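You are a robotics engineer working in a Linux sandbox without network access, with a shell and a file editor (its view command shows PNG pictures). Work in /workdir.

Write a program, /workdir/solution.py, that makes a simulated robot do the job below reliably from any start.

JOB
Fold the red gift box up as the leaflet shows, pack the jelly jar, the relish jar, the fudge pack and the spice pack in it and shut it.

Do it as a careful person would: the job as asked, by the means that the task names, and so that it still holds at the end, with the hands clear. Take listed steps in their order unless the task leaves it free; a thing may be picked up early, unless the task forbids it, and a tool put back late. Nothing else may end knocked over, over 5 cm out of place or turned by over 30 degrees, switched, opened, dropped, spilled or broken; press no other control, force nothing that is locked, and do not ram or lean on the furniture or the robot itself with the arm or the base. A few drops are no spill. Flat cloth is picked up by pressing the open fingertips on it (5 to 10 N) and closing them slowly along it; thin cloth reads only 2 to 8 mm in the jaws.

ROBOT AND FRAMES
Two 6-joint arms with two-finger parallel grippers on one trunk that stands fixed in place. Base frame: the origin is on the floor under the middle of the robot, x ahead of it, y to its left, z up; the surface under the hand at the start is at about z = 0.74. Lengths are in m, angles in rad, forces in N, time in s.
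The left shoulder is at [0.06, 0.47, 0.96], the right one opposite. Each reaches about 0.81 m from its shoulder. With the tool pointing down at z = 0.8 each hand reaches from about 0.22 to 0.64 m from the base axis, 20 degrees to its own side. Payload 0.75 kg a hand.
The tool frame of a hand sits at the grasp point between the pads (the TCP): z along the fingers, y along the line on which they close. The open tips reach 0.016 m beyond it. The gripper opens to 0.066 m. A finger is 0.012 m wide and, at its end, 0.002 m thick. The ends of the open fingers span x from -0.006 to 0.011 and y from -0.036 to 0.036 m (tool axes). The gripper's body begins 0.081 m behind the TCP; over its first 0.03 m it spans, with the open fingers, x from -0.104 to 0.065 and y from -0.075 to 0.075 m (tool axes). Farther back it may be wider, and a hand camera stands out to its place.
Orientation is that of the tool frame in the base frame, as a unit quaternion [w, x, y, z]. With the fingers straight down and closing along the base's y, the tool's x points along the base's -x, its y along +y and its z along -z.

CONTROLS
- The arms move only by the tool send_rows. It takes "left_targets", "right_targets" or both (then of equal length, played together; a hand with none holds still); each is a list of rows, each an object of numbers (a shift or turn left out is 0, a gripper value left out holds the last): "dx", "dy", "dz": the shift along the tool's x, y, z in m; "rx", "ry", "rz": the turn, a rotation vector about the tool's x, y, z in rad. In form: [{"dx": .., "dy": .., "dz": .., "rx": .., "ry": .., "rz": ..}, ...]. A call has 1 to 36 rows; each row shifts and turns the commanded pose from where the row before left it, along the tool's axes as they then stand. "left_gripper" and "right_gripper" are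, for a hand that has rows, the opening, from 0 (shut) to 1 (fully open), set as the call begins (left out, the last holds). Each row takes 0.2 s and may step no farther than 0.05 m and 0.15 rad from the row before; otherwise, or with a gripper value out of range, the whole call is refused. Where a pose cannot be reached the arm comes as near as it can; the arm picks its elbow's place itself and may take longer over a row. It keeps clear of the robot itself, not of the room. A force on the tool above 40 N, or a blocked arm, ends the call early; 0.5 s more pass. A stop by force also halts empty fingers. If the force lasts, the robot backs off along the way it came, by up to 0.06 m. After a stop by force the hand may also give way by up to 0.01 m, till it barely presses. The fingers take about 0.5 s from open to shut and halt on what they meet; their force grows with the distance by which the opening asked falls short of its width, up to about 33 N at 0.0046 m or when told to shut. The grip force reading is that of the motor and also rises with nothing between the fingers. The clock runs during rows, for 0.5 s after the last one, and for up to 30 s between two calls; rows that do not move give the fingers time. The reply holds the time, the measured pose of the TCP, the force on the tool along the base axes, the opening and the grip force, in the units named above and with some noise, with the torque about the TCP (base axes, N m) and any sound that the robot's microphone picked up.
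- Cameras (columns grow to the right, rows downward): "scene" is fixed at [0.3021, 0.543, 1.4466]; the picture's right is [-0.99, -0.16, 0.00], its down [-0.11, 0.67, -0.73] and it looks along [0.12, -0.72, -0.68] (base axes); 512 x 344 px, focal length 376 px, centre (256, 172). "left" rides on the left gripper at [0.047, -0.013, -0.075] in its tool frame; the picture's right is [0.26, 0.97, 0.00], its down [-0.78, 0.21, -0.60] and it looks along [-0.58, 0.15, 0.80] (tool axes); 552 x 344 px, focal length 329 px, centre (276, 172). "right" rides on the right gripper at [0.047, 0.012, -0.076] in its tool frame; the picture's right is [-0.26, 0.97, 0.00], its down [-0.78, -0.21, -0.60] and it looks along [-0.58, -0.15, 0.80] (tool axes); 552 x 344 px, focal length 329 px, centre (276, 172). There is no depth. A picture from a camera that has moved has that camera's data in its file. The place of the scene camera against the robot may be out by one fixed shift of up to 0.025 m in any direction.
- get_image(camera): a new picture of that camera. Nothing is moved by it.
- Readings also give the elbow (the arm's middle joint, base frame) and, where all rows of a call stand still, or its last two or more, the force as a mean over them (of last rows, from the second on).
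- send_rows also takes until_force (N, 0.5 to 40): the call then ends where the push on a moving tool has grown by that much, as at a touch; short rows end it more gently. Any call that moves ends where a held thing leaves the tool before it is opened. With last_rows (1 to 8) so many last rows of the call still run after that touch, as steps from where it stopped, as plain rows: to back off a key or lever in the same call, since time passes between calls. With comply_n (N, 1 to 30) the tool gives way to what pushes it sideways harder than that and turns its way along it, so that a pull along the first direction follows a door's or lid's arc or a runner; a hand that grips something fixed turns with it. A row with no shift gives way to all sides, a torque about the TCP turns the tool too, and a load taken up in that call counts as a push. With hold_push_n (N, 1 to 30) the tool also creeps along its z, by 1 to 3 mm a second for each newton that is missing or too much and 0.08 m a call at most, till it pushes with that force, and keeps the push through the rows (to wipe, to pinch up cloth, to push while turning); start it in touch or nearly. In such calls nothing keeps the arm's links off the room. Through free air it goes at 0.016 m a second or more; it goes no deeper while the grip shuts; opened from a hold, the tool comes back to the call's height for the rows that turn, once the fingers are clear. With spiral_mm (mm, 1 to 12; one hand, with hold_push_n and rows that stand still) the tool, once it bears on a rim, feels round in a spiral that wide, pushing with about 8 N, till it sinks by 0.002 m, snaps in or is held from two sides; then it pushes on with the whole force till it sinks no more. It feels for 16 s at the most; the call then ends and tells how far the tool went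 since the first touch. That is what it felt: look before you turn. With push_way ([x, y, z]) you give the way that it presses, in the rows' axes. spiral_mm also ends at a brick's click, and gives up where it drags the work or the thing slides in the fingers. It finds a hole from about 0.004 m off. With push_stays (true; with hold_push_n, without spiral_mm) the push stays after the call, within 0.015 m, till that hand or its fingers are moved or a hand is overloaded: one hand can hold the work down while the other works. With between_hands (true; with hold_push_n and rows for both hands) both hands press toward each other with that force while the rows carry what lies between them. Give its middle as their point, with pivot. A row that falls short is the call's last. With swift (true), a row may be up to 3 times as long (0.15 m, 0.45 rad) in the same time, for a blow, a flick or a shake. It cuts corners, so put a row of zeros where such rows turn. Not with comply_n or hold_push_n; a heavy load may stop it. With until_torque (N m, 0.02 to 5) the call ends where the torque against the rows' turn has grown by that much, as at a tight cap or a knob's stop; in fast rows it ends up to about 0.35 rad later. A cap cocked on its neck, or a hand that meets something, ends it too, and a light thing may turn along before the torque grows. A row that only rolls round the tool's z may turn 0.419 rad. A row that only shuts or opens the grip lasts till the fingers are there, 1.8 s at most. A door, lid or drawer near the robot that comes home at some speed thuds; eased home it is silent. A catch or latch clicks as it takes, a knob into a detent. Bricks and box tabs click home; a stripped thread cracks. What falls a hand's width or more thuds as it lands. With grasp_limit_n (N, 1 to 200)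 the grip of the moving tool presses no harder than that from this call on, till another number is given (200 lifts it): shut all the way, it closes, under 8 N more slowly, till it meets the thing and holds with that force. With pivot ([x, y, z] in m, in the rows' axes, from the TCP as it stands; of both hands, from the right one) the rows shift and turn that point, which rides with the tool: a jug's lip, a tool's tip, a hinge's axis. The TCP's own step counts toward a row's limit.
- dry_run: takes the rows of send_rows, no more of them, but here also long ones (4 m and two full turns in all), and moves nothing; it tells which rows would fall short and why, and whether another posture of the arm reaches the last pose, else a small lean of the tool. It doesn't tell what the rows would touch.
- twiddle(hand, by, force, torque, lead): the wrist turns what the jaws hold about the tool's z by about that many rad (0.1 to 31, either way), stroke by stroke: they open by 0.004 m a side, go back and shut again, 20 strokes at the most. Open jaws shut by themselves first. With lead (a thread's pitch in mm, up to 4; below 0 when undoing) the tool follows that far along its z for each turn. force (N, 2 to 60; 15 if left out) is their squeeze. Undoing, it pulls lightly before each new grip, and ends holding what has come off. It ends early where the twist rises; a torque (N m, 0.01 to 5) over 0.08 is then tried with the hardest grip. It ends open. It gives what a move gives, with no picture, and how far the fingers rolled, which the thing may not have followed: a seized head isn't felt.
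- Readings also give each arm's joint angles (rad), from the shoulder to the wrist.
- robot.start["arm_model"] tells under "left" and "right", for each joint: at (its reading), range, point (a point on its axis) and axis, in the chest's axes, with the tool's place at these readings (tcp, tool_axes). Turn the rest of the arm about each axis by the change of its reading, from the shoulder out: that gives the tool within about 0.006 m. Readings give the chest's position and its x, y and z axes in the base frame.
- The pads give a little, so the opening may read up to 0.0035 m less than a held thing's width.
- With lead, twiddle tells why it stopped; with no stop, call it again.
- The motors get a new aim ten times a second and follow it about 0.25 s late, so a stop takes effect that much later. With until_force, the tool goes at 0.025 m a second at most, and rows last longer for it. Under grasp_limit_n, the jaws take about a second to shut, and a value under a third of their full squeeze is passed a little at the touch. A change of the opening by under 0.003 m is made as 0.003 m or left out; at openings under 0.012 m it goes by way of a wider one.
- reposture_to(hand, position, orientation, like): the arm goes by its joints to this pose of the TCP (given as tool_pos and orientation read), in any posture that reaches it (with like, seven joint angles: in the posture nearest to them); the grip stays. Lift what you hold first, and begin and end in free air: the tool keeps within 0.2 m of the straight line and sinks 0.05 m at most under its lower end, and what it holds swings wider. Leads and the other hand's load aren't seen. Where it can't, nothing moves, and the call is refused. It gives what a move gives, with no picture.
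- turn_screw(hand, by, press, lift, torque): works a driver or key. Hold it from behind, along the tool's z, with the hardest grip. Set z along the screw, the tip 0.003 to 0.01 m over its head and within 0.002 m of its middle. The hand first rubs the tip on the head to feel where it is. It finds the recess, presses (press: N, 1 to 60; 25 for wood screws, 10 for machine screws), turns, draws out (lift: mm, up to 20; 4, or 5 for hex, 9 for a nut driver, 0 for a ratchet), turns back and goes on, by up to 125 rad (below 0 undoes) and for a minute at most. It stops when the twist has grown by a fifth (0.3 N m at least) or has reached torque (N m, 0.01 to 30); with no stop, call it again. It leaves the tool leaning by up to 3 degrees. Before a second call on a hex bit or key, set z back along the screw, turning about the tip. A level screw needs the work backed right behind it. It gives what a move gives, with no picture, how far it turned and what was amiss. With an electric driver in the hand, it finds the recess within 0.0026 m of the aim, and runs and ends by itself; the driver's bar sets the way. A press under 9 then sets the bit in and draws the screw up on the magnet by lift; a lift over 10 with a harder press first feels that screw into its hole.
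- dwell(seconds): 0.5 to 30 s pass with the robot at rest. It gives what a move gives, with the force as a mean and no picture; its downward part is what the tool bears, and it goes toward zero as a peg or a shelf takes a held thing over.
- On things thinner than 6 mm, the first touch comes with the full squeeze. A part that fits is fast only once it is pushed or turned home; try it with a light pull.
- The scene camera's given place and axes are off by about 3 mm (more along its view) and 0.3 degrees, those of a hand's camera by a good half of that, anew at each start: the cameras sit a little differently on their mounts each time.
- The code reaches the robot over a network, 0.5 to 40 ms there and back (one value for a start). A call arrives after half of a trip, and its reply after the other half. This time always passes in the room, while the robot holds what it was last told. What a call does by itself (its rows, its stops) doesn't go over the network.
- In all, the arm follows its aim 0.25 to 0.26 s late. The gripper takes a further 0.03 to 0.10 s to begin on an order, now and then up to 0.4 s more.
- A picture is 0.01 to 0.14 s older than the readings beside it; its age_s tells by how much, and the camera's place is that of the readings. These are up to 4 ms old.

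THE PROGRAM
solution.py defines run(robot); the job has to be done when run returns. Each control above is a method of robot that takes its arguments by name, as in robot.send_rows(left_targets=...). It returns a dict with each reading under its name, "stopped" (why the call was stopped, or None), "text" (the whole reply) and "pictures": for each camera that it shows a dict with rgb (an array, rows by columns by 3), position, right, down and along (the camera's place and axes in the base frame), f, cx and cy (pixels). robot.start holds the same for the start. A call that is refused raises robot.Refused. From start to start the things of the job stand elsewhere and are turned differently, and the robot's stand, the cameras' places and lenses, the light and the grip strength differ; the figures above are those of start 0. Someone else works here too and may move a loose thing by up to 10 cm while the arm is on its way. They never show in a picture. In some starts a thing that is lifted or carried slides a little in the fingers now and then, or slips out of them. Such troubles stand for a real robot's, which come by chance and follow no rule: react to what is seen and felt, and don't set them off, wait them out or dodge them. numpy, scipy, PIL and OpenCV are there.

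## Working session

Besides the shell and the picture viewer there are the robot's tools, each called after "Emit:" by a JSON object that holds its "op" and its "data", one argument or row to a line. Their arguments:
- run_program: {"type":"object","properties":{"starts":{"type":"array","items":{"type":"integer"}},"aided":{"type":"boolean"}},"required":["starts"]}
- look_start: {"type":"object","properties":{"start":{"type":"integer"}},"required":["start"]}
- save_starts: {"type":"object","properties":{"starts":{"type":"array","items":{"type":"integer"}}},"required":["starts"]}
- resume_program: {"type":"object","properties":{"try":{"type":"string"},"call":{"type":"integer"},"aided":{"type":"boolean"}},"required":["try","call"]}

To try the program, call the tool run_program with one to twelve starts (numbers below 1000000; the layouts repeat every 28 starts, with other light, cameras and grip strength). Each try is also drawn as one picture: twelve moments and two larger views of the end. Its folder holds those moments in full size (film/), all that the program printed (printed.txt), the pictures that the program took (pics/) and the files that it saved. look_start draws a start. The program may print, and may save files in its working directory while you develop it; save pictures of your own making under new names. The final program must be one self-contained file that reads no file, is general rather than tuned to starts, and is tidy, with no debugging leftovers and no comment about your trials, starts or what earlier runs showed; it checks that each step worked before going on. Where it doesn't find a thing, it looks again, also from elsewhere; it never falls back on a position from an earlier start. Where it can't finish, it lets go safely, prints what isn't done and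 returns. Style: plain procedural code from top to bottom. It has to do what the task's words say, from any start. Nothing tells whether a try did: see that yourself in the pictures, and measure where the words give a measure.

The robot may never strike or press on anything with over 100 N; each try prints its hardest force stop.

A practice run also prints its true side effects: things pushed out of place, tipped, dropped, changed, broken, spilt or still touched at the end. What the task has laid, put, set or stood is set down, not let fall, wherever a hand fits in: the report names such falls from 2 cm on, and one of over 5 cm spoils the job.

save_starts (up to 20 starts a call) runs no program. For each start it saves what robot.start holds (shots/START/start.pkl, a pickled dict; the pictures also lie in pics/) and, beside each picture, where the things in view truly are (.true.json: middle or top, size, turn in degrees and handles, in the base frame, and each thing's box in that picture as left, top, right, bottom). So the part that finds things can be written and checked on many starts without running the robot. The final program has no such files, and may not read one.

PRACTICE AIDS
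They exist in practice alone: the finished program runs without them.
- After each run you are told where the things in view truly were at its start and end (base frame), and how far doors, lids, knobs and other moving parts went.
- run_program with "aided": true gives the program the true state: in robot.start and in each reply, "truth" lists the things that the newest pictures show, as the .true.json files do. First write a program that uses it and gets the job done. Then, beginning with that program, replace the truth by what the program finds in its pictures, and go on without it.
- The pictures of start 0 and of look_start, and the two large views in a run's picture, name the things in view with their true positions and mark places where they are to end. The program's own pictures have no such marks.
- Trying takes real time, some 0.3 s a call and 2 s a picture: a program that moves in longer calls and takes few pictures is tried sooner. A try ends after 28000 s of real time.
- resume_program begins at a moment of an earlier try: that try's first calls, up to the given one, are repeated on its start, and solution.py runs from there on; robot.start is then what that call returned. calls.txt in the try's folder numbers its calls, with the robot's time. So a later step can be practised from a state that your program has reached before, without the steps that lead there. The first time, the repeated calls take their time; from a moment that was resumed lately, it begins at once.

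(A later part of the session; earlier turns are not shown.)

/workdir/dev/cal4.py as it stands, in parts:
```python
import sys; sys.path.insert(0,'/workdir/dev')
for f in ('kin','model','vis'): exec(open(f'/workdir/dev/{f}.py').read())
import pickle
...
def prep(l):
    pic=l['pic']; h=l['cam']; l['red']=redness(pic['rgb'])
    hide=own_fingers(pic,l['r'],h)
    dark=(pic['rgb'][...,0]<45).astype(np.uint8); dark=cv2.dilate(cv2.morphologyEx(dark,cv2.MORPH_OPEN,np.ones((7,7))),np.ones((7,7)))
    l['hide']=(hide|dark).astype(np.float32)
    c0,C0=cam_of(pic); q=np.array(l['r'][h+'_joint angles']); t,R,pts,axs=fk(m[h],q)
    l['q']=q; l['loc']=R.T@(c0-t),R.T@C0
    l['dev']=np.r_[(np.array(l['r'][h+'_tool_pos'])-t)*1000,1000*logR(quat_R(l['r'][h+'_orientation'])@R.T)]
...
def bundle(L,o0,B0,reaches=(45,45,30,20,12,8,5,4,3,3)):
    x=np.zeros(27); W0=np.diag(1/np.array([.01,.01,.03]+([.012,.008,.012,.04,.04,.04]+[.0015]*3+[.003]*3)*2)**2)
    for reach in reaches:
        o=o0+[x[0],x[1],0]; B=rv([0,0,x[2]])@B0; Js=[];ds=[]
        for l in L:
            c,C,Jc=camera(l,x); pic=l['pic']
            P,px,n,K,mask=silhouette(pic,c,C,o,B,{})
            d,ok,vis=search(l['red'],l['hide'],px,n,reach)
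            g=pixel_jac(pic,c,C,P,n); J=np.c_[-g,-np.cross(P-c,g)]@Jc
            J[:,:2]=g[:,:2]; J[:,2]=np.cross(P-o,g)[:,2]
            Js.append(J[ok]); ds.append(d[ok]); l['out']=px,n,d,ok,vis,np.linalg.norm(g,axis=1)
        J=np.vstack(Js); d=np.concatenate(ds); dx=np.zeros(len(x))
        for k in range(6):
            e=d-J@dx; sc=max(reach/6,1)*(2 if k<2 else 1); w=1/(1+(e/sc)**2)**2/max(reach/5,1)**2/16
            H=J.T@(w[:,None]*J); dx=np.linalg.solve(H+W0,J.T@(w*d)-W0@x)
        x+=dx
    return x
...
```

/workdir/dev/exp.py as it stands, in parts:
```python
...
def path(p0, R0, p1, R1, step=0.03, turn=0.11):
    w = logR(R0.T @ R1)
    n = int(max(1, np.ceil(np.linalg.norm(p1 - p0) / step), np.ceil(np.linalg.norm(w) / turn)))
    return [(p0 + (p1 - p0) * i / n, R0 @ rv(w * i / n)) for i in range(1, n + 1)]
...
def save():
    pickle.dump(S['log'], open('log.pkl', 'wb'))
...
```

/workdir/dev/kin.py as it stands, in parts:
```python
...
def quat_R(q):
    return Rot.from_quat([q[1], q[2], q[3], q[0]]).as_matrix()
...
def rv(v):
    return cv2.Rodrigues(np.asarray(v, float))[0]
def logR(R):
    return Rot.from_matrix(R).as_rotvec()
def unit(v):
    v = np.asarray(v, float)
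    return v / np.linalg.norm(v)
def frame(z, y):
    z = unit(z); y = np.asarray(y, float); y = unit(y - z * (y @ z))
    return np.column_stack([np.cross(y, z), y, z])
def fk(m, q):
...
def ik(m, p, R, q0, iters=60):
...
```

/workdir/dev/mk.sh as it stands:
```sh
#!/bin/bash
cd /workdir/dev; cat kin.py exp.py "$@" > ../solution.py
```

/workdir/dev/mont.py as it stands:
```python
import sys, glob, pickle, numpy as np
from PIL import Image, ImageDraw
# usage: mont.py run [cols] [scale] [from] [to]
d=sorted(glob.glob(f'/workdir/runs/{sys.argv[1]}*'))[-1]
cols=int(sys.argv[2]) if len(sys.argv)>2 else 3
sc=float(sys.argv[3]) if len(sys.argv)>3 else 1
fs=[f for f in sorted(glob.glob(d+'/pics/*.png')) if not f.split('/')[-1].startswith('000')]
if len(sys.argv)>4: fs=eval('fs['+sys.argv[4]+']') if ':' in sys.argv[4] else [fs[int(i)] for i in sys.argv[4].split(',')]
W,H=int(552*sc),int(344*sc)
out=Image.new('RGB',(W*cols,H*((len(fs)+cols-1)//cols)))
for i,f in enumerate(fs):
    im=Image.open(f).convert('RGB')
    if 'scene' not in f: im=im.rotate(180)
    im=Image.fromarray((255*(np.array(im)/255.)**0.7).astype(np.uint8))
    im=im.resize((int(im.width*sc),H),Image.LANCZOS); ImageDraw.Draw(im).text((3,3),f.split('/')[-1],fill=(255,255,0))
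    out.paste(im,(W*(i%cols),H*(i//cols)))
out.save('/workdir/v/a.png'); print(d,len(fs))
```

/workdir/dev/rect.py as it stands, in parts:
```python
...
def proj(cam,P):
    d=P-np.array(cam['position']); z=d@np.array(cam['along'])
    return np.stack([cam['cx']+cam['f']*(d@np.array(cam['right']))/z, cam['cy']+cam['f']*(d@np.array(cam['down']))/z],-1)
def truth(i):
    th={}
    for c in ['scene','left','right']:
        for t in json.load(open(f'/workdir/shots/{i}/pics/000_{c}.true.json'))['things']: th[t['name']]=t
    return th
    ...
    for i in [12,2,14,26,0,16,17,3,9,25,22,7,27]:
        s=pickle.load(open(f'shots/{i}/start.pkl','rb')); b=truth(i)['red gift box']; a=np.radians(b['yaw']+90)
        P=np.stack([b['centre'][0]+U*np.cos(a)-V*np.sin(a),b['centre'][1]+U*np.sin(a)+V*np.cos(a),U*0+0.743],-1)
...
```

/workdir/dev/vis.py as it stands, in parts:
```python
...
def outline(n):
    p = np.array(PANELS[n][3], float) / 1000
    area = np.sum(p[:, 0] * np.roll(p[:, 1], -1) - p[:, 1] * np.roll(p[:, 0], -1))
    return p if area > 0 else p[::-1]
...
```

View /workdir/v/a.png

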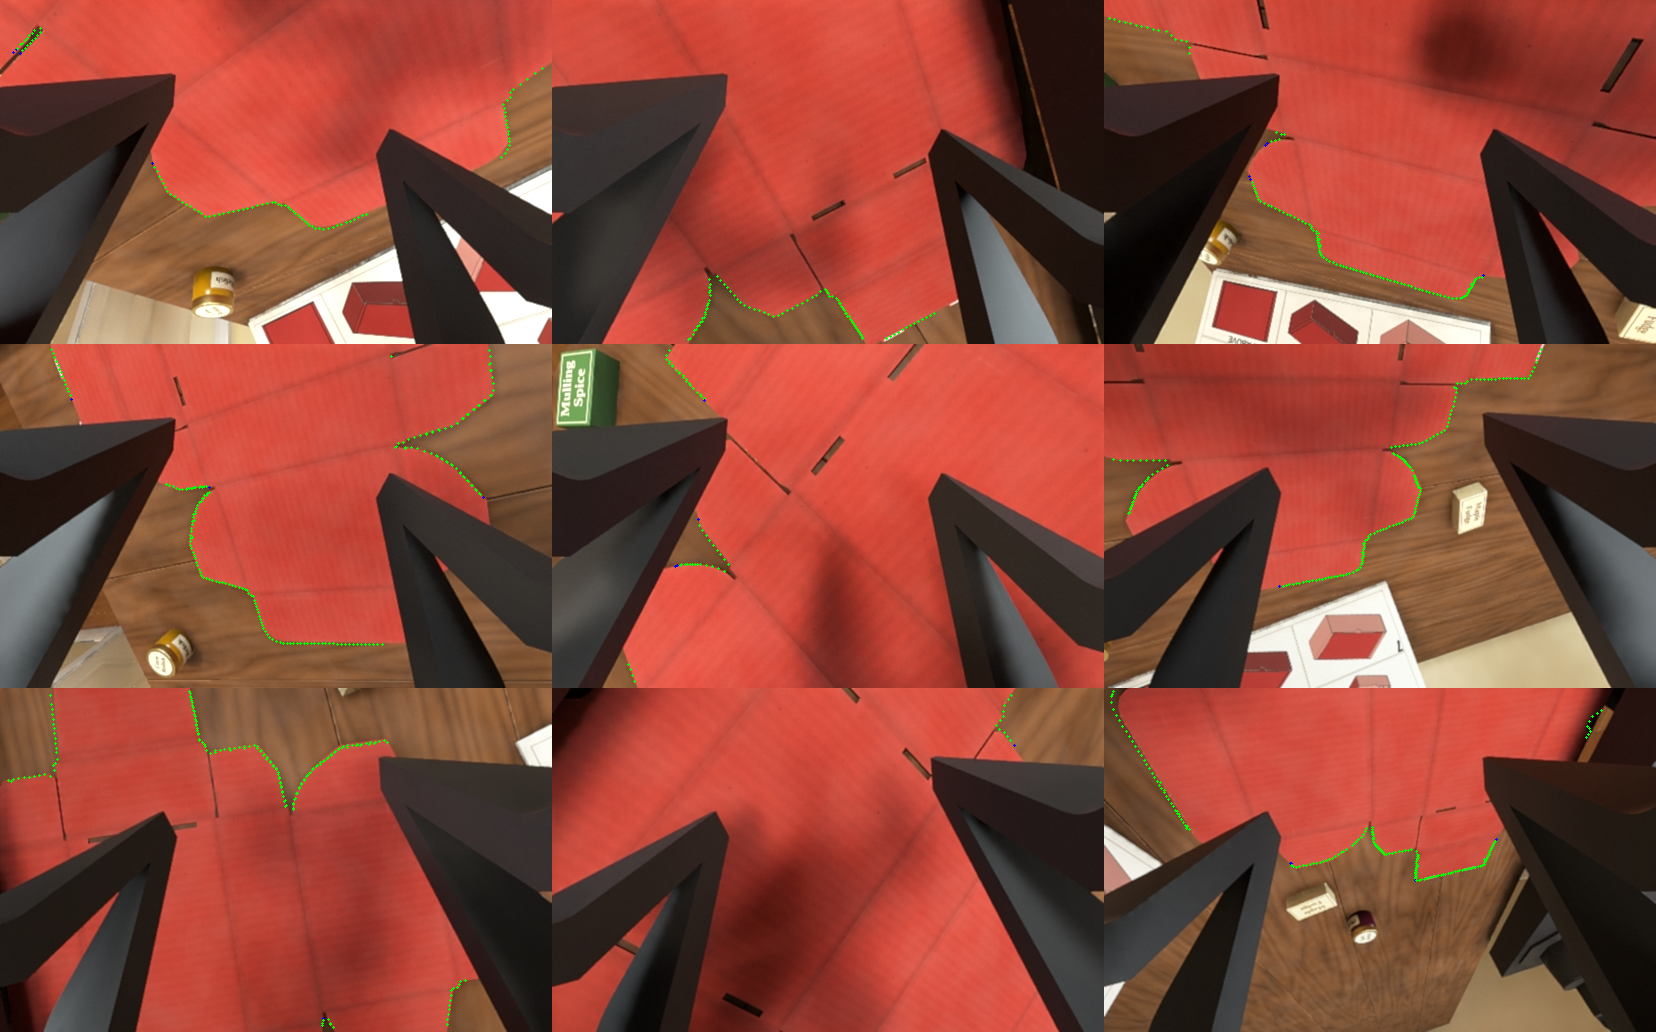

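```bash
cd /workdir; cat dev/rect.py | head -20; cat > dev/lay.py <<'EOF'
import sys; sys.path.insert(0,'/workdir/dev')
for f in ('kin','model','vis'): exec(open(f'/workdir/dev/{f}.py').read())
from rect import truth
from PIL import Image
ims=[]
for st in range(28):
    T=truth(st); b=T['red gift box']; B=rv([0,0,np.radians(b['yaw']+90)]); o=np.array([*b['centre'][:2],0.74])
    im=np.full((210,230,3),255,np.uint8); f=lambda P:np.int32(np.c_[115-np.array(P)[:,1]*230,210-np.array(P)[:,0]*230+10])
    cv2.rectangle(im,tuple(f([[0.18,0.5]])[0]),tuple(f([[0,-0.5]])[0]),(180,180,180),-1)
    for n in NAMES:
        p=outline(n); cv2.polylines(im,[f(np.c_[p,p[:,0]*0]@B.T+o)],True,(255,0,0))
    s=''
    for n,col in (('jelly jar',(128,0,128)),('fudge pack',(200,150,80)),('relish jar',(200,200,0)),('spice pack',(0,160,0))):
        if n in T:
            c=np.array(T[n]['centre']); cv2.circle(im,tuple(f([c])[0]),5 if 'jar' in n else 7,col,-1); s+=' %s %5.0f %5.0f'%(n[0],*(B.T@(c-o))[:2]*1000)
        else: s+=' '*14
    cv2.putText(im,str(st),(3,12),0,0.4,(0,0,0)); ims.append(im); print('%2d %.3f %6.3f %4d'%(st,*o[:2],b['yaw']+90),s,[k for k in T if 'box' not in k and 'jar' not in k and 'pack' not in k])
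Image.fromarray(np.vstack([np.hstack(ims[i:i+7]) for i in range(0,28,7)])).save('/workdir/v/a.png')
EOF
python3 dev/lay.py
```

```text
import pickle, json, numpy as np, cv2
from PIL import Image
def proj(cam,P):
    d=P-np.array(cam['position']); z=d@np.array(cam['along'])
    return np.stack([cam['cx']+cam['f']*(d@np.array(cam['right']))/z, cam['cy']+cam['f']*(d@np.array(cam['down']))/z],-1)
def truth(i):
    th={}
    for c in ['scene','left','right']:
        for t in json.load(open(f'/workdir/shots/{i}/pics/000_{c}.true.json'))['things']: th[t['name']]=t
    return th
if __name__=='__main__':
    res=0.0005
    U,V=np.meshgrid(np.arange(0.34,-0.16,-res),np.arange(0.27,-0.27,-res),indexing='ij')
    out=[]
    for i in [12,2,14,26,0,16,17,3,9,25,22,7,27]:
        s=pickle.load(open(f'shots/{i}/start.pkl','rb')); b=truth(i)['red gift box']; a=np.radians(b['yaw']+90)
        P=np.stack([b['centre'][0]+U*np.cos(a)-V*np.sin(a),b['centre'][1]+U*np.sin(a)+V*np.cos(a),U*0+0.743],-1)
        cam=s['pictures']['scene']; px=proj(cam,P).astype(np.float32)
        out.append(cv2.remap(cam['rgb'],px[...,0]-.5,px[...,1]-.5,cv2.INTER_CUBIC))
    ref=out[0]
 0 0.337 -0.051  -15  j   134   263 f   261   277 r   260  -223 s   341  -185 []
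 1 0.314  0.014   24  j   370    25 f   195   245 r   -16  -302 s   196  -203 []
 2 0.343 -0.144  -22  j    24   276 f   -87   390 r   158  -151 s   374   -58 []
 3 0.305 -0.045   -6  j    86   299 f   243   266 r   173  -209 s   261  -182 []
 4 0.252 -0.020  -30  j   -22   314 f   240   185 r   376  -106 s   373    16 []
 5 0.246 -0.046    2  j   179   222 f   256   347 r   114  -274 s   194  -222 []
 6 0.261  0.029    6  j   164   174 f   339   159 r   105  -269 s   194  -228 []
 7 0.279  0.069  -21  j   135   233 f   118   307 r   352  -233 s   145  -290 []
 8 0.313  0.049   -3  j    81   324 f   167   219 r   122  -197 s   242  -199 []
 9 0.284 -0.110   10  j   203   201 f   348   155 r   120  -264 s   229  -289 []
10 0.300  0.078  -24  j    21   295 f   118   221 r   381   -30 s   196  -233 []
11 0.330 -0.080  -22                f   208   310 r   251  -149 s   427  -117 []
12 0.328  0.074  -13  j   111   209 f   112   295 r   188  -180 s   305  -149 []
13 0.273  0.051   -6  j   238   181 f   191   267 r   298  -226 s   122  -306 []
14 0.356 -0.006  -27  j  -101   230 f    72   351 r   364  -114 s   123  -224 []
15 0.276 -0.062    7  j   290   267 f   332   160 r   133  -201 s    95  -277 []
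16 0.316 -0.018    9  j   206   243 f   288   195 r   118  -228 s   219  -211 []
17 0.278 -0.030   10  j   311   202 f   155   184 r   172  -205 s   293  -272 []
18 0.300 -0.069   -8  j   249   252 f   219   352 r   143  -264 s   297  -139 []
19 0.293  0.061   14  j   224   265 f   357    82 r   233  -266 s   207  -344 []
20 0.293  0.033  -27  j   -50   276 f    45   376 r   372   -93 s   220  -196 []
21 0.279  0.031  -15  j   145   223 f   180   332 r   324  -151 s   419  -182 []
22 0.334 -0.049  -26  j  -131   196 f    83   296 r   169  -249 s   282  -213 []
23 0.330  0.036  -27  j   -10   264 f   177   208 r   378   -65 s   335  -162 []
24 0.293  0.028   -6  j   168   302 f   228   197 r    34  -263 s   378  -129 []
25 0.295 -0.053   18  j   205   178 f   307   158 r   251  -232 s   -18  -294 []
26 0.290  0.010   -4  j   152   304 f   221   213 r   317  -217 s   116  -271 []
27 0.254  0.014   -3  j   209   187 f    82   269 r   287  -291 s   209  -278 []
```

View /workdir/v/a.png

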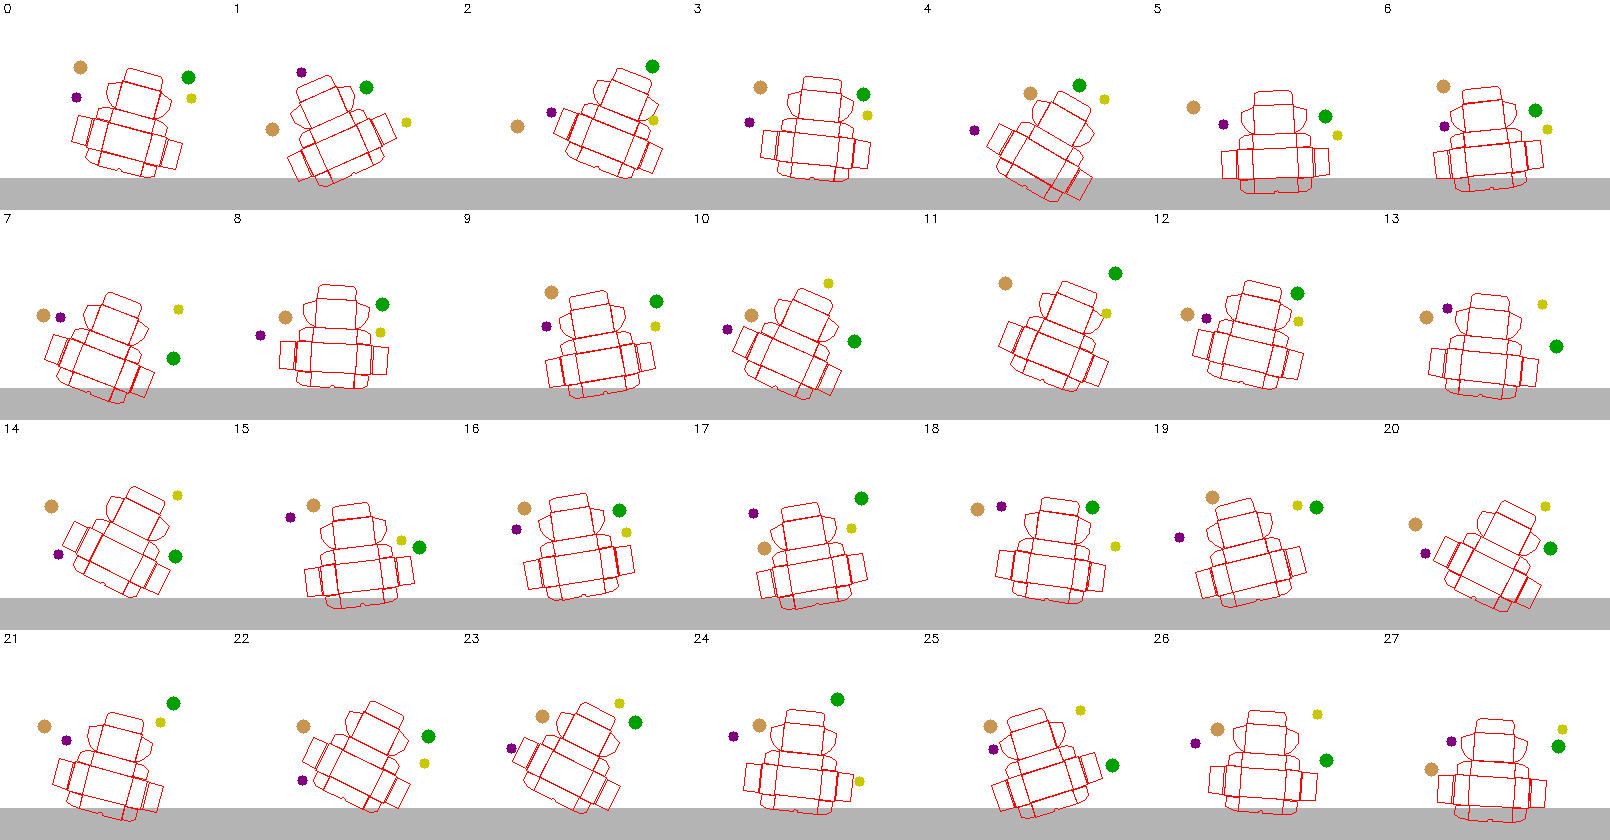

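```bash
cd /workdir; cat > dev/top.py <<'EOF'
import sys; sys.path.insert(0,'/workdir/dev')
from rect import *
res=0.0035
X,Y=np.meshgrid(np.arange(1.0,0.05,-res),np.arange(0.7,-0.7,-res),indexing='ij')
out=[]
for i in eval(sys.argv[1]):
    s=pickle.load(open(f'/workdir/shots/{i}/start.pkl','rb')); P=np.stack([X,Y,X*0+0.741],-1)
    cam=s['pictures']['scene']; px=proj(cam,P).astype(np.float32)
    im=cv2.remap(cam['rgb'],px[...,0]-.5,px[...,1]-.5,cv2.INTER_LINEAR); im=(255*(im/255.)**.7).astype(np.uint8)
    for x in np.arange(0.2,1,0.2):
        for y in np.arange(-.6,.61,.2): cv2.circle(im,(int((0.7-y)/res),int((1-x)/res)),1,(0,255,255),-1)
    cv2.putText(im,str(i),(3,12),0,0.5,(255,255,0)); out.append(im)
Image.fromarray(np.vstack([np.hstack(out[i:i+4]) for i in range(0,len(out),4)])).save('/workdir/v/a.png')
EOF
python3 dev/top.py "range(16)"
```

```text
(no output)
```

View /workdir/v/a.png

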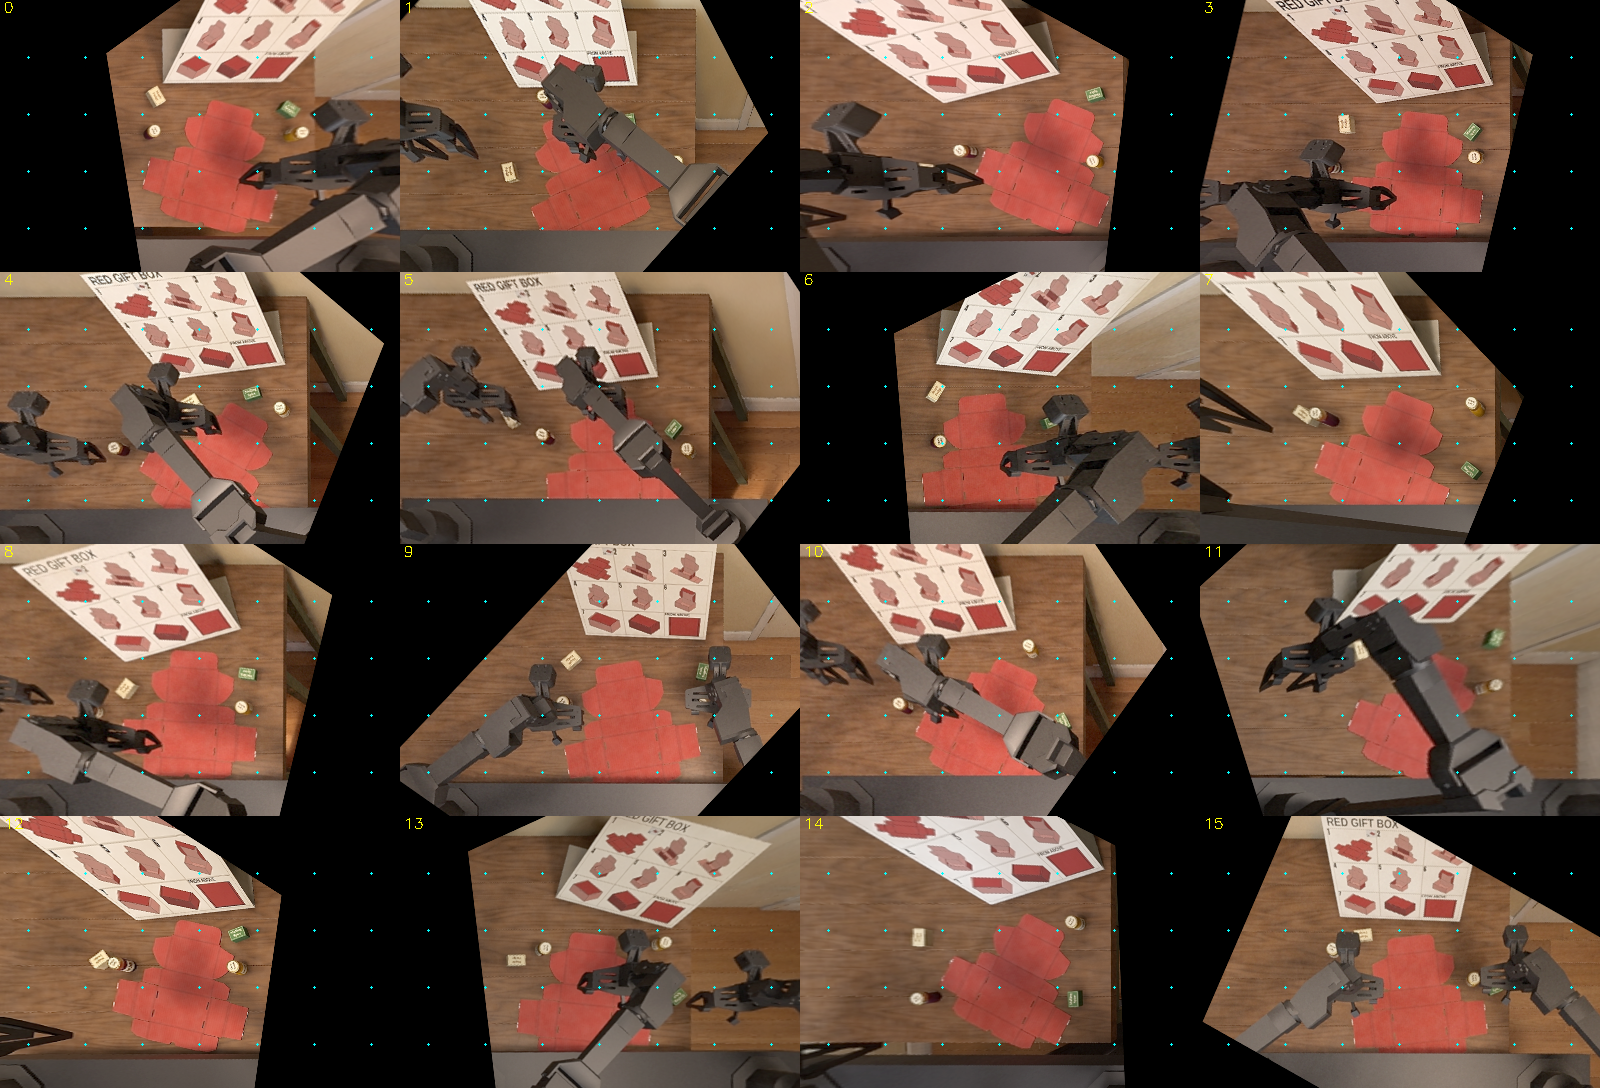

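```bash
cd /workdir; cat > dev/cal5.py <<'EOF'
exec(open('/workdir/dev/cal4.py').read().split("if __name__")[0].replace('[.01,.01,.03]','[.0003,.0003,.003]'))
for st in (0,26,8):
    L=[l for l in res if l['st']==st]
    for l in L: prep(l)
    x=bundle(L,L[0]['o'],L[0]['B'])
    print(st,[np.round(x[a:b]*1000,1).tolist() for a,b in ((0,3),(3,9),(15,21),(9,15),(21,27))])
EOF
python3 dev/cal5.py; python3 - <<'EOF'
import pickle,json
s=pickle.load(open('/workdir/shots/0/start.pkl','rb'))
print(json.dumps(s['arm_model']))
print({k:v for k,v in s['pictures']['left'].items() if k!='rgb'})
print([t for t in json.load(open('/workdir/shots/0/pics/000_scene.true.json'))['things']][:3])
EOF
tail -c 2500 runs/011*/printed.txt
```

```text
0 [[-0.2, -0.1, 1.8], [-7.1, 11.7, -6.8, 9.6, 6.0, -10.0], [11.4, 6.1, -0.6, -47.3, -0.8, 14.2], [-1.8, 0.4, 1.7, -0.9, -1.1, 0.1], [-1.9, -0.8, 1.4, 1.4, -1.2, 0.1]]
26 [[0.1, 0.2, -0.3], [-14.4, 0.9, -4.9, 32.6, 15.6, -18.0], [-7.8, -4.5, -1.4, 47.3, -9.9, -79.1], [0.8, -1.8, 1.8, 1.0, 0.1, 0.4], [0.4, 0.3, -0.2, 0.3, -1.1, -0.5]]
8 [[-0.3, 0.0, 2.8], [-13.7, 7.8, -12.4, -6.2, 54.7, -21.0], [16.4, 6.1, -5.2, -23.6, -22.0, 36.4], [-1.3, -1.7, 1.3, 1.7, 1.6, 0.5], [-0.9, -0.1, 2.2, -2.2, -0.0, 0.2]]
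{"left": {"at": [0.95522, 0.51801, 0.0, 0.95155, 0.0014, 1.68808, 0.95155], "range": [[-3.05433, 3.05433], [-1.81514, 1.22173], [0.0, 0.0], [0.03491, 3.10669], [-3.05433, 3.05433], [-1.8326, 2.19911], [-3.05433, 3.05433]], "point": [[0.06, 0.47, -0.0481], [0.06, 0.47, 0.0], [0.06, 0.47, 0.0], [0.1756, 0.3065, 0.2312], [0.2905, 0.144, 0.2514], [0.348, 0.0628, 0.2615], [0.3469, 0.0641, 0.1568]], "axis": [[0.0, 0.0, -1.0], [0.8164, 0.5774, 0.0], [0.0, 0.0, 0.0], [0.8164, 0.5774, 0.0], [-0.5745, 0.8123, -0.1011], [0.8165, 0.5773, -0.0014], [0.0104, -0.0123, 0.9999]], "slides": [false, false, false, false, false, false, false], "tcp": [0.346, 0.0653, 0.0618], "tool_axes": [[-0.9999, 0.003, 0.0097], [0.0031, 0.9999, 0.0123], [-0.0096, 0.0123, -0.9999]]}, "right": {"at": [0.70389, 0.10263, 0.0, 1.52332, 0.00332, 1.53013, 0.70197], "range": [[-3.05433, 3.05433], [-1.81514, 1.22173], [0.0, 0.0], [0.03491, 3.10669], [-3.05433, 3.05433], [-1.8326, 2.19911], [-3.05433, 3.05433]], "point": [[0.06, -0.47, -0.048], [0.06, -0.47, 0.0], [0.06, -0.47, 0.0], [0.1286, -0.4118, 0.2923], [0.2808, -0.2825, 0.2813], [0.3569, -0.2179, 0.2758], [0.3555, -0.2186, 0.171]], "axis": [[0.0, 0.0, 1.0], [-0.6472, 0.7623, 0.0], [0.0, 0.0, 0.0], [-0.6472, 0.7623, 0.0], [0.7611, 0.6462, -0.0552], [-0.6471, 0.7624, 0.0033], [-0.0133, -0.0069, -0.9999]], "slides": [false, false, false, false, false, false, false], "tcp": [0.3544, -0.2193, 0.076], "tool_axes": [[-0.9999, -0.0009, 0.0125], [-0.001, 1.0, -0.0069], [-0.0125, -0.0069, -0.9999]]}}
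{'position': array([0.2994, 0.0527, 1.0978]), 'right': array([-0.2544,  0.967 ,  0.014 ]), 'down': array([0.7809, 0.1968, 0.5927]), 'along': array([ 0.5705,  0.1618, -0.8053]), 'f': 328.6, 'cx': 276.0, 'cy': 172.0, 'age_s': 0.032}
[{'name': 'red gift box', 'centre': [0.337, -0.051, 0.741], 'size': [0.196, 0.128, 0.003], 'yaw': -105.0, 'tilt': 0, 'foot_top_z': [0.74, 0.743], 'box': [238, 192, 317, 266]}, {'name': 'jelly jar', 'centre': [0.534, 0.168, 0.76], 'size': [0.043, 0.043, 0.04], 'yaw': 33.0, 'tilt': 0, 'foot_top_z': [0.74, 0.78], 'box': [159, 274, 183, 303]}, {'name': 'red gift box inside', 'top': [0.341, -0.052, 0.743], 'size': [0.152, 0.101], 'yaw': -105.0}]
   tip [0.0924 0.0555 0.0088]
  pic right  box [0.34, -0.055, 0.742] -105.0 t0
[ 0.0885 -0.1739  0.0032]
   tip [0.0964 0.0514 0.0089] [ 0.0884 -0.1738  0.0031]  box [0.343, -0.059, 0.742] -105.0 t0
   tip [0.0997 0.045  0.009 ] [ 0.0892 -0.1733  0.003 ]  box [0.344, -0.066, 0.742] -105.0 t0
   tip [0.1011 0.0418 0.0093] [ 0.0908 -0.1724  0.0032]  box [0.345, -0.069, 0.742] -105.0 t0
  pic right  box [0.345, -0.069, 0.742] -105.0 t0
[ 0.0857 -0.1646  0.0295]  box [0.345, -0.069, 0.742] -106.0 t0
  pic right  box [0.345, -0.069, 0.742] -106.0 t0
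  pic scene  box [0.345, -0.069, 0.742] -106.0 t0
A 40 [ 0.0869 -0.1457  0.0274] [-0.5, 0.2, -8.3]  box [0.345, -0.069, 0.742] -106.0 t0
  back  box [0.345, -0.069, 0.742] -106.0 t0
  later  box [0.345, -0.07, 0.742] -106.0 t0
A 60 [ 0.0854 -0.138   0.036 ] [-1.7, -0.5, -7.1]  box [0.345, -0.07, 0.742] -106.0 t0
  back  box [0.345, -0.07, 0.742] -106.0 t0
  later  box [0.345, -0.07, 0.742] -106.0 t0
A 90 [ 0.0876 -0.1164  0.0416] [-7.8, -4.4, 4.0]  box [0.345, -0.07, 0.742] -106.0 t0
  back  box [0.345, -0.07, 0.742] -106.0 t0
  later  box [0.345, -0.07, 0.742] -106.0 t0
A 110 [ 0.0841 -0.1037  0.0392] [-7.9, -5.3, 3.6]  box [0.345, -0.07, 0.742] -106.0 t0
  pic scene  box [0.345, -0.07, 0.742] -106.0 t0
  pic right  box [0.345, -0.07, 0.742] -106.0 t0
  back  box [0.345, -0.07, 0.742] -106.0 t0
  later  box [0.345, -0.071, 0.742] -106.0 t0
A 130 [ 0.0882 -0.092   0.0321] [-7.5, -5.7, 5.4]  box [0.345, -0.071, 0.742] -106.0 t0
  back  box [0.345, -0.071, 0.742] -106.0 t0
  later  box [0.345, -0.071, 0.742] -106.0 t0
A 150 [ 0.0882 -0.0826  0.0221] [-6.6, -6.1, 5.8]  box [0.345, -0.071, 0.742] -106.0 t0
  back  box [0.345, -0.071, 0.742] -106.0 t0
  later  box [0.345, -0.071, 0.742] -106.0 t0
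  pic scene  box [0.345, -0.071, 0.742] -106.0 t0
```

```bash
cd /workdir; cat > dev/exp.py <<'EOF'
import pickle
HANDS = ('left', 'right')
DOWN = frame([0, 0, -1], [0, 1, 0])
SLACK = np.array([2.8, 10.4, 0, 6.3, 2.8, 3.5, 3.3]) / 1000
S = {'quiet': False}
OFFS = {337: [[-7.1, 11.7, -6.8, 9.6, 6.0, -10.0], [11.4, 6.1, -0.6, -47.3, -0.8, 14.2]], 290: [[-14.4, 0.9, -4.9, 32.6, 15.6, -18.0], [-7.8, -4.5, -1.4, 47.3, -9.9, -79.1]],
        313: [[-13.7, 7.8, -12.4, -6.2, 54.7, -21.0], [16.4, 6.1, -5.2, -23.6, -22.0, 36.4]]}
MODEL = %s
def read_pose(r, h):
    return np.array(r[h + '_tool_pos']), quat_R(r[h + '_orientation'])
def pose(r, h):
    q = np.array(r[h + '_joint angles']); p0, R0 = fk(MODEL[h], q)[:2]; p1, R1 = fk(MODEL[h], q + S['off'][h])[:2]
    return np.array(r[h + '_tool_pos']) + p1 - p0, R1
def sync(h):
    S['cmd'][h] = read_pose(S['r'], h); S['des'][h] = pose(S['r'], h)
    S['q'][h] = ik(MODEL[h], *S['des'][h], S['r'][h + '_joint angles'])[0]; S['s'][h] = np.zeros(7)
def init(robot, key=None):
    S['robot'] = robot; S['r'] = robot.start; S['log'] = []
    S.update(cmd={}, des={}, q={}, s={}, truth={}); note(robot.start)
    key = key or round(S['truth']['red gift box']['centre'][0] * 1000)
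    S['off'] = {h: np.insert(np.array(o) / 1000, 2, 0) for h, o in zip(HANDS, OFFS[key])}
    for h in HANDS: sync(h)
    if 'red gift box' in S['truth']: box_frame()
def note(r):
    t = r.get('truth') or []
    if isinstance(t, dict): t = t['things']
    for x in t: S['truth'][x['name'].replace('red gift box ', '')] = x
    S['seen'] = [x['name'].replace('red gift box ', '') for x in t]
def angles():
    b = S['truth'].get('red gift box')
    return ' '.join('%%s=%%.0f' %% (''.join(w[0] for w in n.split()), S['truth'][n]['now']) for n in sorted(S['seen']) if abs(S['truth'][n].get('now', 0)) > .5) + (' box %%s %%s t%%s' %% (b['centre'], b['yaw'], b['tilt']) if 'red gift box' in S['seen'] else '')
def path(p0, R0, p1, R1, step=0.03, turn=0.11):
    w = logR(R0.T @ R1)
    n = int(max(1, np.ceil(np.linalg.norm(p1 - p0) / step), np.ceil(np.linalg.norm(w) / turn)))
    return [(p0 + (p1 - p0) * i / n, R0 @ rv(w * i / n)) for i in range(1, n + 1)]
def play(poses, **k):
    n = max(len(v) for v in poses.values())
    for a in range(0, n, 36):
        args = dict(k)
        for h, seq in poses.items():
            seq = (list(seq) + [seq[-1]] * n)[a:min(n, a + 36)]
            p, R = S['cmd'][h]; rows = []; m = MODEL[h]
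            for p1, R1 in seq:
                q, e = ik(m, p1, R1, S['q'][h])
                if e > 0.002: print('UNREACHABLE', h, p1, round(e, 4), q)
                S['s'][h] = np.clip(S['s'][h] + (q - S['q'][h]) / 0.0015, -1, 1); S['q'][h] = q; S['des'][h] = (p1, R1)
                p1, R1 = fk(m, q - S['off'][h] + SLACK * S['s'][h])[:2]
                R1 = Rot.from_matrix(R1).as_matrix()
                d = R.T @ (p1 - p); w = logR(R.T @ R1)
                rows.append(dict(zip(('dx', 'dy', 'dz', 'rx', 'ry', 'rz'), map(float, np.r_[d, w])))); p, R = p1, R1
            S['cmd'][h] = (p, R); args[h + '_targets'] = rows
        r = S['robot'].send_rows(**args); S['r'] = r; note(r)
        extra = [l for l in r['text'].split('\n') if not l.startswith(('left_', 'right_', 'chest', 'clock', 'left joints', 'right joints', 'stops so far'))]
        S['log'].append(dict(r={a: b for a, b in r.items() if a != 'pictures'}, cmd=dict(S['cmd']), des=dict(S['des']), hands=list(poses)))
        for h in poses:
            pm, Rm = pose(r, h); p, R = S['des'][h]
            if not S['quiet'] or extra: print('%%.1f' %% r['clock'], h[0], 'err', np.round(S['B'].T @ (pm - p) * 1000, 1), 'F', r[h + '_wrist_force'], 'gap', r[h + '_finger_gap'], extra or '', angles())
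            if r['stopped'] or any('reach' in l for l in extra): sync(h)
        if r['stopped']: break
    return r
def go(h, p, R=None, step=0.03, turn=0.11, grip=None, **k):
    if R is None: R = S['des'][h][1]
    if grip is not None: k[h + '_gripper'] = grip
    return play({h: path(*S['des'][h], np.array(p, float), R, step, turn)}, **k)
def snap(*cams):
    for c in cams:
        r = S['robot'].get_image(camera=c); note(r)
        S['log'].append(dict(pic=r['pictures'][c], cam=c, r={a: b for a, b in S['r'].items() if a != 'pictures'}, truth=r.get('truth')))
    return r['pictures'][c]
def save():
    pickle.dump(S['log'], open('log.pkl', 'wb'))
TZ = 0.74
def box_frame():
    b = S['truth']['red gift box']; a = np.radians(b['yaw'] + 90)
    S['o'] = np.array([b['centre'][0], b['centre'][1], TZ]); S['B'] = rv([0, 0, a])
def W(u, v, z):
    return S['o'] + S['B'] @ np.array([u, v, z], float)
def d2r(a): return np.radians(a)
MID = (0.0038, 0, 0.016)
def tip_at(h, off=MID):
    p, R = pose(S['r'], h); return S['B'].T @ (p + R @ np.array(off) - S['o'])
def tips(h, pts, R=None, off=MID, step=0.03, grip=None, **k):
    seq = []; p0, R0 = S['des'][h]
    if grip is not None: k[h + '_gripper'] = grip
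    for i, P in enumerate(pts):
        Ri = R0 if R is None else (R[i] if isinstance(R, list) else R)
        p = W(*P) - Ri @ np.array(off)
        seq += path(p0, R0, p, Ri, step); p0, R0 = p, Ri
    return play({h: seq}, **k)
def say(label, h=None, off=MID):
    print(label, np.round(tip_at(h, off) * 1000, 1) if h else '', angles())
SH = {'left': np.array([0.06, 0.47, 0.96]), 'right': np.array([0.06, -0.47, 0.96])}
def nat(h, P, tilt, y=(0, 1, 0)):
    d = np.array(P) - SH[h]; d[2] = 0; d = unit(d)
    return frame(d * np.sin(d2r(tilt)) + [0, 0, -np.cos(d2r(tilt))], S['B'] @ np.array(y, float))
def bf(tu, tv, y):
    """Tool leaning so that it points tu, tv degrees toward +u, +v."""
    return S['B'] @ frame([np.tan(d2r(tu)), np.tan(d2r(tv)), -1], y)
def park():
    play({h: path(*S['des'][h], np.array([0.33, sg * 0.40, 1.0]), DOWN) for h, sg in zip(HANDS, (1, -1))})
EOF
python3 - <<'EOF'
import pickle
s=pickle.load(open('/workdir/shots/0/start.pkl','rb'))
t=open('/workdir/dev/exp.py').read()%repr(s['arm_model'])
open('/workdir/dev/exp.py','w').write(t)
EOF
cat > dev/e7.py <<'EOF'
def run(robot):
    init(robot); S['quiet'] = True
    park(); snap('scene')
    RL = nat('left', W(0.09, 0.03, 0), 25)
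    tips('left', [(0.09, 0.03, 0.1), (0.09, 0.03, 0.015)], RL, grip=0)
    tips('left', [(0.09, 0.03, -0.003)], step=0.005); say('hold', 'left'); box_frame()
    R = bf(5, 12, [0, 1, 0]); off = (0.0038, -0.033, 0.016); u = 0.09; L = 0.0595
    arc = lambda a, r: (u, -0.095 - r * np.cos(d2r(a)), 0.0015 + r * np.sin(d2r(a)))
    tips('right', [(u, -0.162, 0.1), (u, -0.162, 0.01)], R, off); say('above', 'right', off)
    tips('right', [(u, -0.162, -0.002)], R, off, step=0.004); say('touch', 'right', off); z = tip_at('right', off)[2]
    tips('right', [(u, -0.162, z + 0.001)], R, off, step=0.004); say('hover', 'right', off)
    tips('right', [(u, -0.1495, z + 0.001)], R, off, step=0.004); say('butt', 'right', off)
    snap('right', 'scene')
    for a0, a1 in ((0, 15), (15, 30), (30, 45), (45, 60)):
        tips('right', [arc(a, L - 0.005) for a in np.linspace(a0, a1, 4)[1:]], R, off); say('arc %d' % a1, 'right', off)
    snap('right', 'scene')
    tips('right', [arc(60, L + 0.012)], R, off); say('release', 'right', off)
    S['r'] = robot.dwell(seconds=3); note(S['r']); say('later')
    for A in (75, 90, 105, 120, 140, 160):
        now = S['truth']['right back ear']['now']
        tips('right', [arc(max(now, 50), L + 0.015), arc(max(now - 20, 8), L + 0.015), arc(max(now - 20, 8), L - 0.012)] + [arc(a, L - 0.012) for a in np.arange(max(now - 20, 8), A + 1, 5)], R, off); say('push %d' % A, 'right', off)
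        if A == 120: snap('right', 'scene')
        tips('right', [arc(a, L - 0.012) for a in np.arange(A, max(A - 80, 8), -10)], R, off); say('   back', 'right', off)
        S['r'] = robot.dwell(seconds=3); note(S['r']); say('   later')
        tips('right', [arc(max(A - 80, 8), L + 0.015)], R, off)
    snap('scene')
EOF
dev/mk.sh e7.py
```

```text
(no output)
```

Emit:
{"op": "run_program", "data": {
  "starts": [0],
  "aided": true
}}

```text
start 0: the program ran to its end; ended at 94 s after 45 calls; force stops 0; side effects: gift box back is still touched; picture: runs/013_start0/film.png
truly, at the start (base frame, m): red gift box middle [0.337, -0.051, 0.741], turned -105.0 degrees; jelly jar middle [0.534, 0.168, 0.76], turned 33.0 degrees; red gift box inside top [0.341, -0.052, 0.743], turned -105.0 degrees; relish jar middle [0.53, -0.334, 0.76], turned 94.0 degrees; fudge pack middle [0.661, 0.149, 0.75], turned -149.0 degrees; spice pack middle [0.619, -0.318, 0.75], turned 56.0 degrees; red gift box left outer wall middle [0.37, 0.076, 0.741], turned to 0.0 degrees (shut 90.0, open 0.0); red gift box left wall top middle [0.379, 0.11, 0.741], turned to 0.0 degrees (shut 90.0, open 0.0); red gift box left front ear middle [0.276, 0.093, 0.741], turned to -0.0 degrees (shut 90.0, open 0.0); red gift box left inner wall middle [0.388, 0.145, 0.741], turned to 0.0 degrees (shut 90.0, open 0.0); red gift box right back ear middle [0.397, -0.195, 0.741], turned to 0.0 degrees (shut 90.0, open 0.0); red gift box right wall top middle [0.294, -0.212, 0.741], turned to 0.0 degrees (shut 90.0, open 0.0); red gift box right outer wall middle [0.304, -0.178, 0.741], turned to 0.0 degrees (shut 90.0, open 0.0); red gift box left back ear middle [0.46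, 0.045, 0.741], turned to 0.0 degrees (shut 90.0, open 0.0); red gift box right inner wall middle [0.285, -0.246, 0.741], turned to 0.0 degrees (shut 90.0, open 0.0); red gift box front wall middle [0.244, -0.026, 0.741], turned to 0.0 degrees (shut 90.0, open 0.0)
truly, at the end (base frame, m): red gift box middle [0.365, -0.032, 0.741], turned -104.0 degrees; jelly jar middle [0.534, 0.168, 0.76], turned 33.0 degrees; red gift box inside top [0.369, -0.033, 0.743], turned -104.0 degrees; relish jar middle [0.53, -0.334, 0.76], turned 94.0 degrees; fudge pack middle [0.661, 0.149, 0.75], turned -149.0 degrees; spice pack middle [0.619, -0.318, 0.75], turned 56.0 degrees; red gift box back wall middle [0.459, -0.055, 0.741], turned to 0.0 degrees (shut 90.0, open 0.0); red gift box right back ear middle [0.43, -0.165, 0.763], turned to 49.4 degrees (shut 90.0, open 0.0); red gift box left back ear middle [0.487, 0.065, 0.742], turned to 0.1 degrees (shut 90.0, open 0.0); red gift box lid middle [0.551, -0.078, 0.741], turned to 0.0 degrees (shut 90.0, open 0.0); red gift box right outer wall middle [0.333, -0.159, 0.742], turned to 0.0 degrees (shut 90.0, open 0.0); red gift box right wall top middle [0.324, -0.193, 0.742], turned to 0.0 degrees (shut 90.0, open 0.0); red gift box left outer wall middle [0.397, 0.095, 0.742], turned to 0.0 degrees (shut 90.0, open 0.0); red gift box right inner wall middle [0.316, -0.228, 0.742], turned to 0.0 degrees (shut 90.0, open 0.0); red gift box right lid wing middle [0.525, -0.186, 0.742], turned to 0.2 degrees (shut 90.0, open 0.0); red gift box left lid wing middle [0.579, 0.03, 0.742], turned to 0.1 degrees (shut 90.0, open 0.0)
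truly, parts that move: red gift box left outer wall turns from 90 (shut) to 0 (open) degrees: 0 at the start, 0 to 0.1 on the way, 0 at the end; red gift box left wall top turns from 90 (shut) to 0 (open) degrees: 0 at the start, 0 to 0 on the way, -0 at the end; red gift box left front ear turns from 90 (shut) to 0 (open) degrees: -0 at the start, -0 to -0 on the way, -0 at the end; red gift box left inner wall turns from 90 (shut) to 0 (open) degrees: 0 at the start, 0 to 0 on the way, 0 at the end; red gift box right back ear turns from 90 (shut) to 0 (open) degrees: 0 at the start, 0 to 88.4 on the way, 49.4 at the end; red gift box right wall top turns from 90 (shut) to 0 (open) degrees: 0 at the start, 0 to 0 on the way, 0 at the end; red gift box right outer wall turns from 90 (shut) to 0 (open) degrees: 0 at the start, 0 to 0 on the way, 0 at the end; red gift box left back ear turns from 90 (shut) to 0 (open) degrees: 0 at the start, 0 to 0.1 on the way, 0.1 at the end
hold [89.9 25.8  2.6]  box [0.339, -0.053, 0.742] -105.0 t0
above [  87.9 -163.2   10.3]  box [0.339, -0.054, 0.742] -105.0 t0
touch [  87.1 -163.9   -0.4]  box [0.339, -0.054, 0.742] -105.0 t0
hover [  86.2 -165.1   -0.1]  box [0.339, -0.054, 0.742] -105.0 t0
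butt [  90.5 -156.8   -0.4]  box [0.34, -0.054, 0.742] -105.0 t0
arc 15 [  91.2 -155.5   10. ] rbe=10 box [0.34, -0.054, 0.742] -104.0 t0
arc 30 [  92.5 -151.2   23.2] rbe=23 box [0.341, -0.054, 0.742] -104.0 t0
arc 45 [  93.5 -143.    36.1] rbe=37 box [0.342, -0.053, 0.742] -104.0 t0
arc 60 [  95.1 -131.8   46.5] rbe=51 box [0.343, -0.053, 0.742] -104.0 t0
release [  92.  -131.8   60.5] rbe=21 box [0.343, -0.053, 0.742] -104.0 t0
later  rbe=21 box [0.343, -0.053, 0.742] -104.0 t0
push 75 [  90.  -111.6   44.5] rbe=71 box [0.344, -0.053, 0.742] -104.0 t0
   back [  89.8 -140.9   14.8] rbe=34 box [0.344, -0.053, 0.742] -104.0 t0
   later  rbe=34 box [0.344, -0.053, 0.742] -104.0 t0
push 90 [ 90.2 -98.6  47.5] rbe=86 box [0.344, -0.053, 0.742] -104.0 t0
   back [  90.7 -139.6   16.8] rbe=42 box [0.344, -0.053, 0.742] -104.0 t0
   later  rbe=42 box [0.344, -0.053, 0.742] -104.0 t0
push 105 [ 94.9 -93.8  47.7] rbe=88 box [0.348, -0.051, 0.742] -103.0 t0
   back [  88.9 -135.4   24.9] rbe=45 box [0.349, -0.05, 0.742] -103.0 t0
   later  rbe=45 box [0.349, -0.05, 0.742] -103.0 t0
push 120 [100.8 -83.8  45.3] rbe=88 box [0.358, -0.043, 0.742] -103.0 t0
   back [  89.4 -126.7   36.2] rbe=48 box [0.358, -0.044, 0.742] -103.0 t0
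   later  rbe=48 box [0.358, -0.044, 0.742] -103.0 t0
push 140 [103.3 -73.9  35.3] rbe=88 box [0.367, -0.036, 0.742] -103.0 t0
   back [  89.1 -112.2   41.9] rbe=54 box [0.36, -0.041, 0.741] -103.0 t0
   later  rbe=54 box [0.36, -0.041, 0.742] -103.0 t0
push 160 [112.5 -65.4  26.8] rbe=84 box [0.376, -0.028, 0.742] -103.0 t0
   back [ 89.4 -96.4  45.2] rbe=62 box [0.365, -0.032, 0.742] -104.0 t0
   later  rbe=62 box [0.365, -0.032, 0.741] -104.0 t0
```

```bash
cd /workdir; python3 dev/mont.py 013 3 1
```

```text
/workdir/runs/013_start0 8
```

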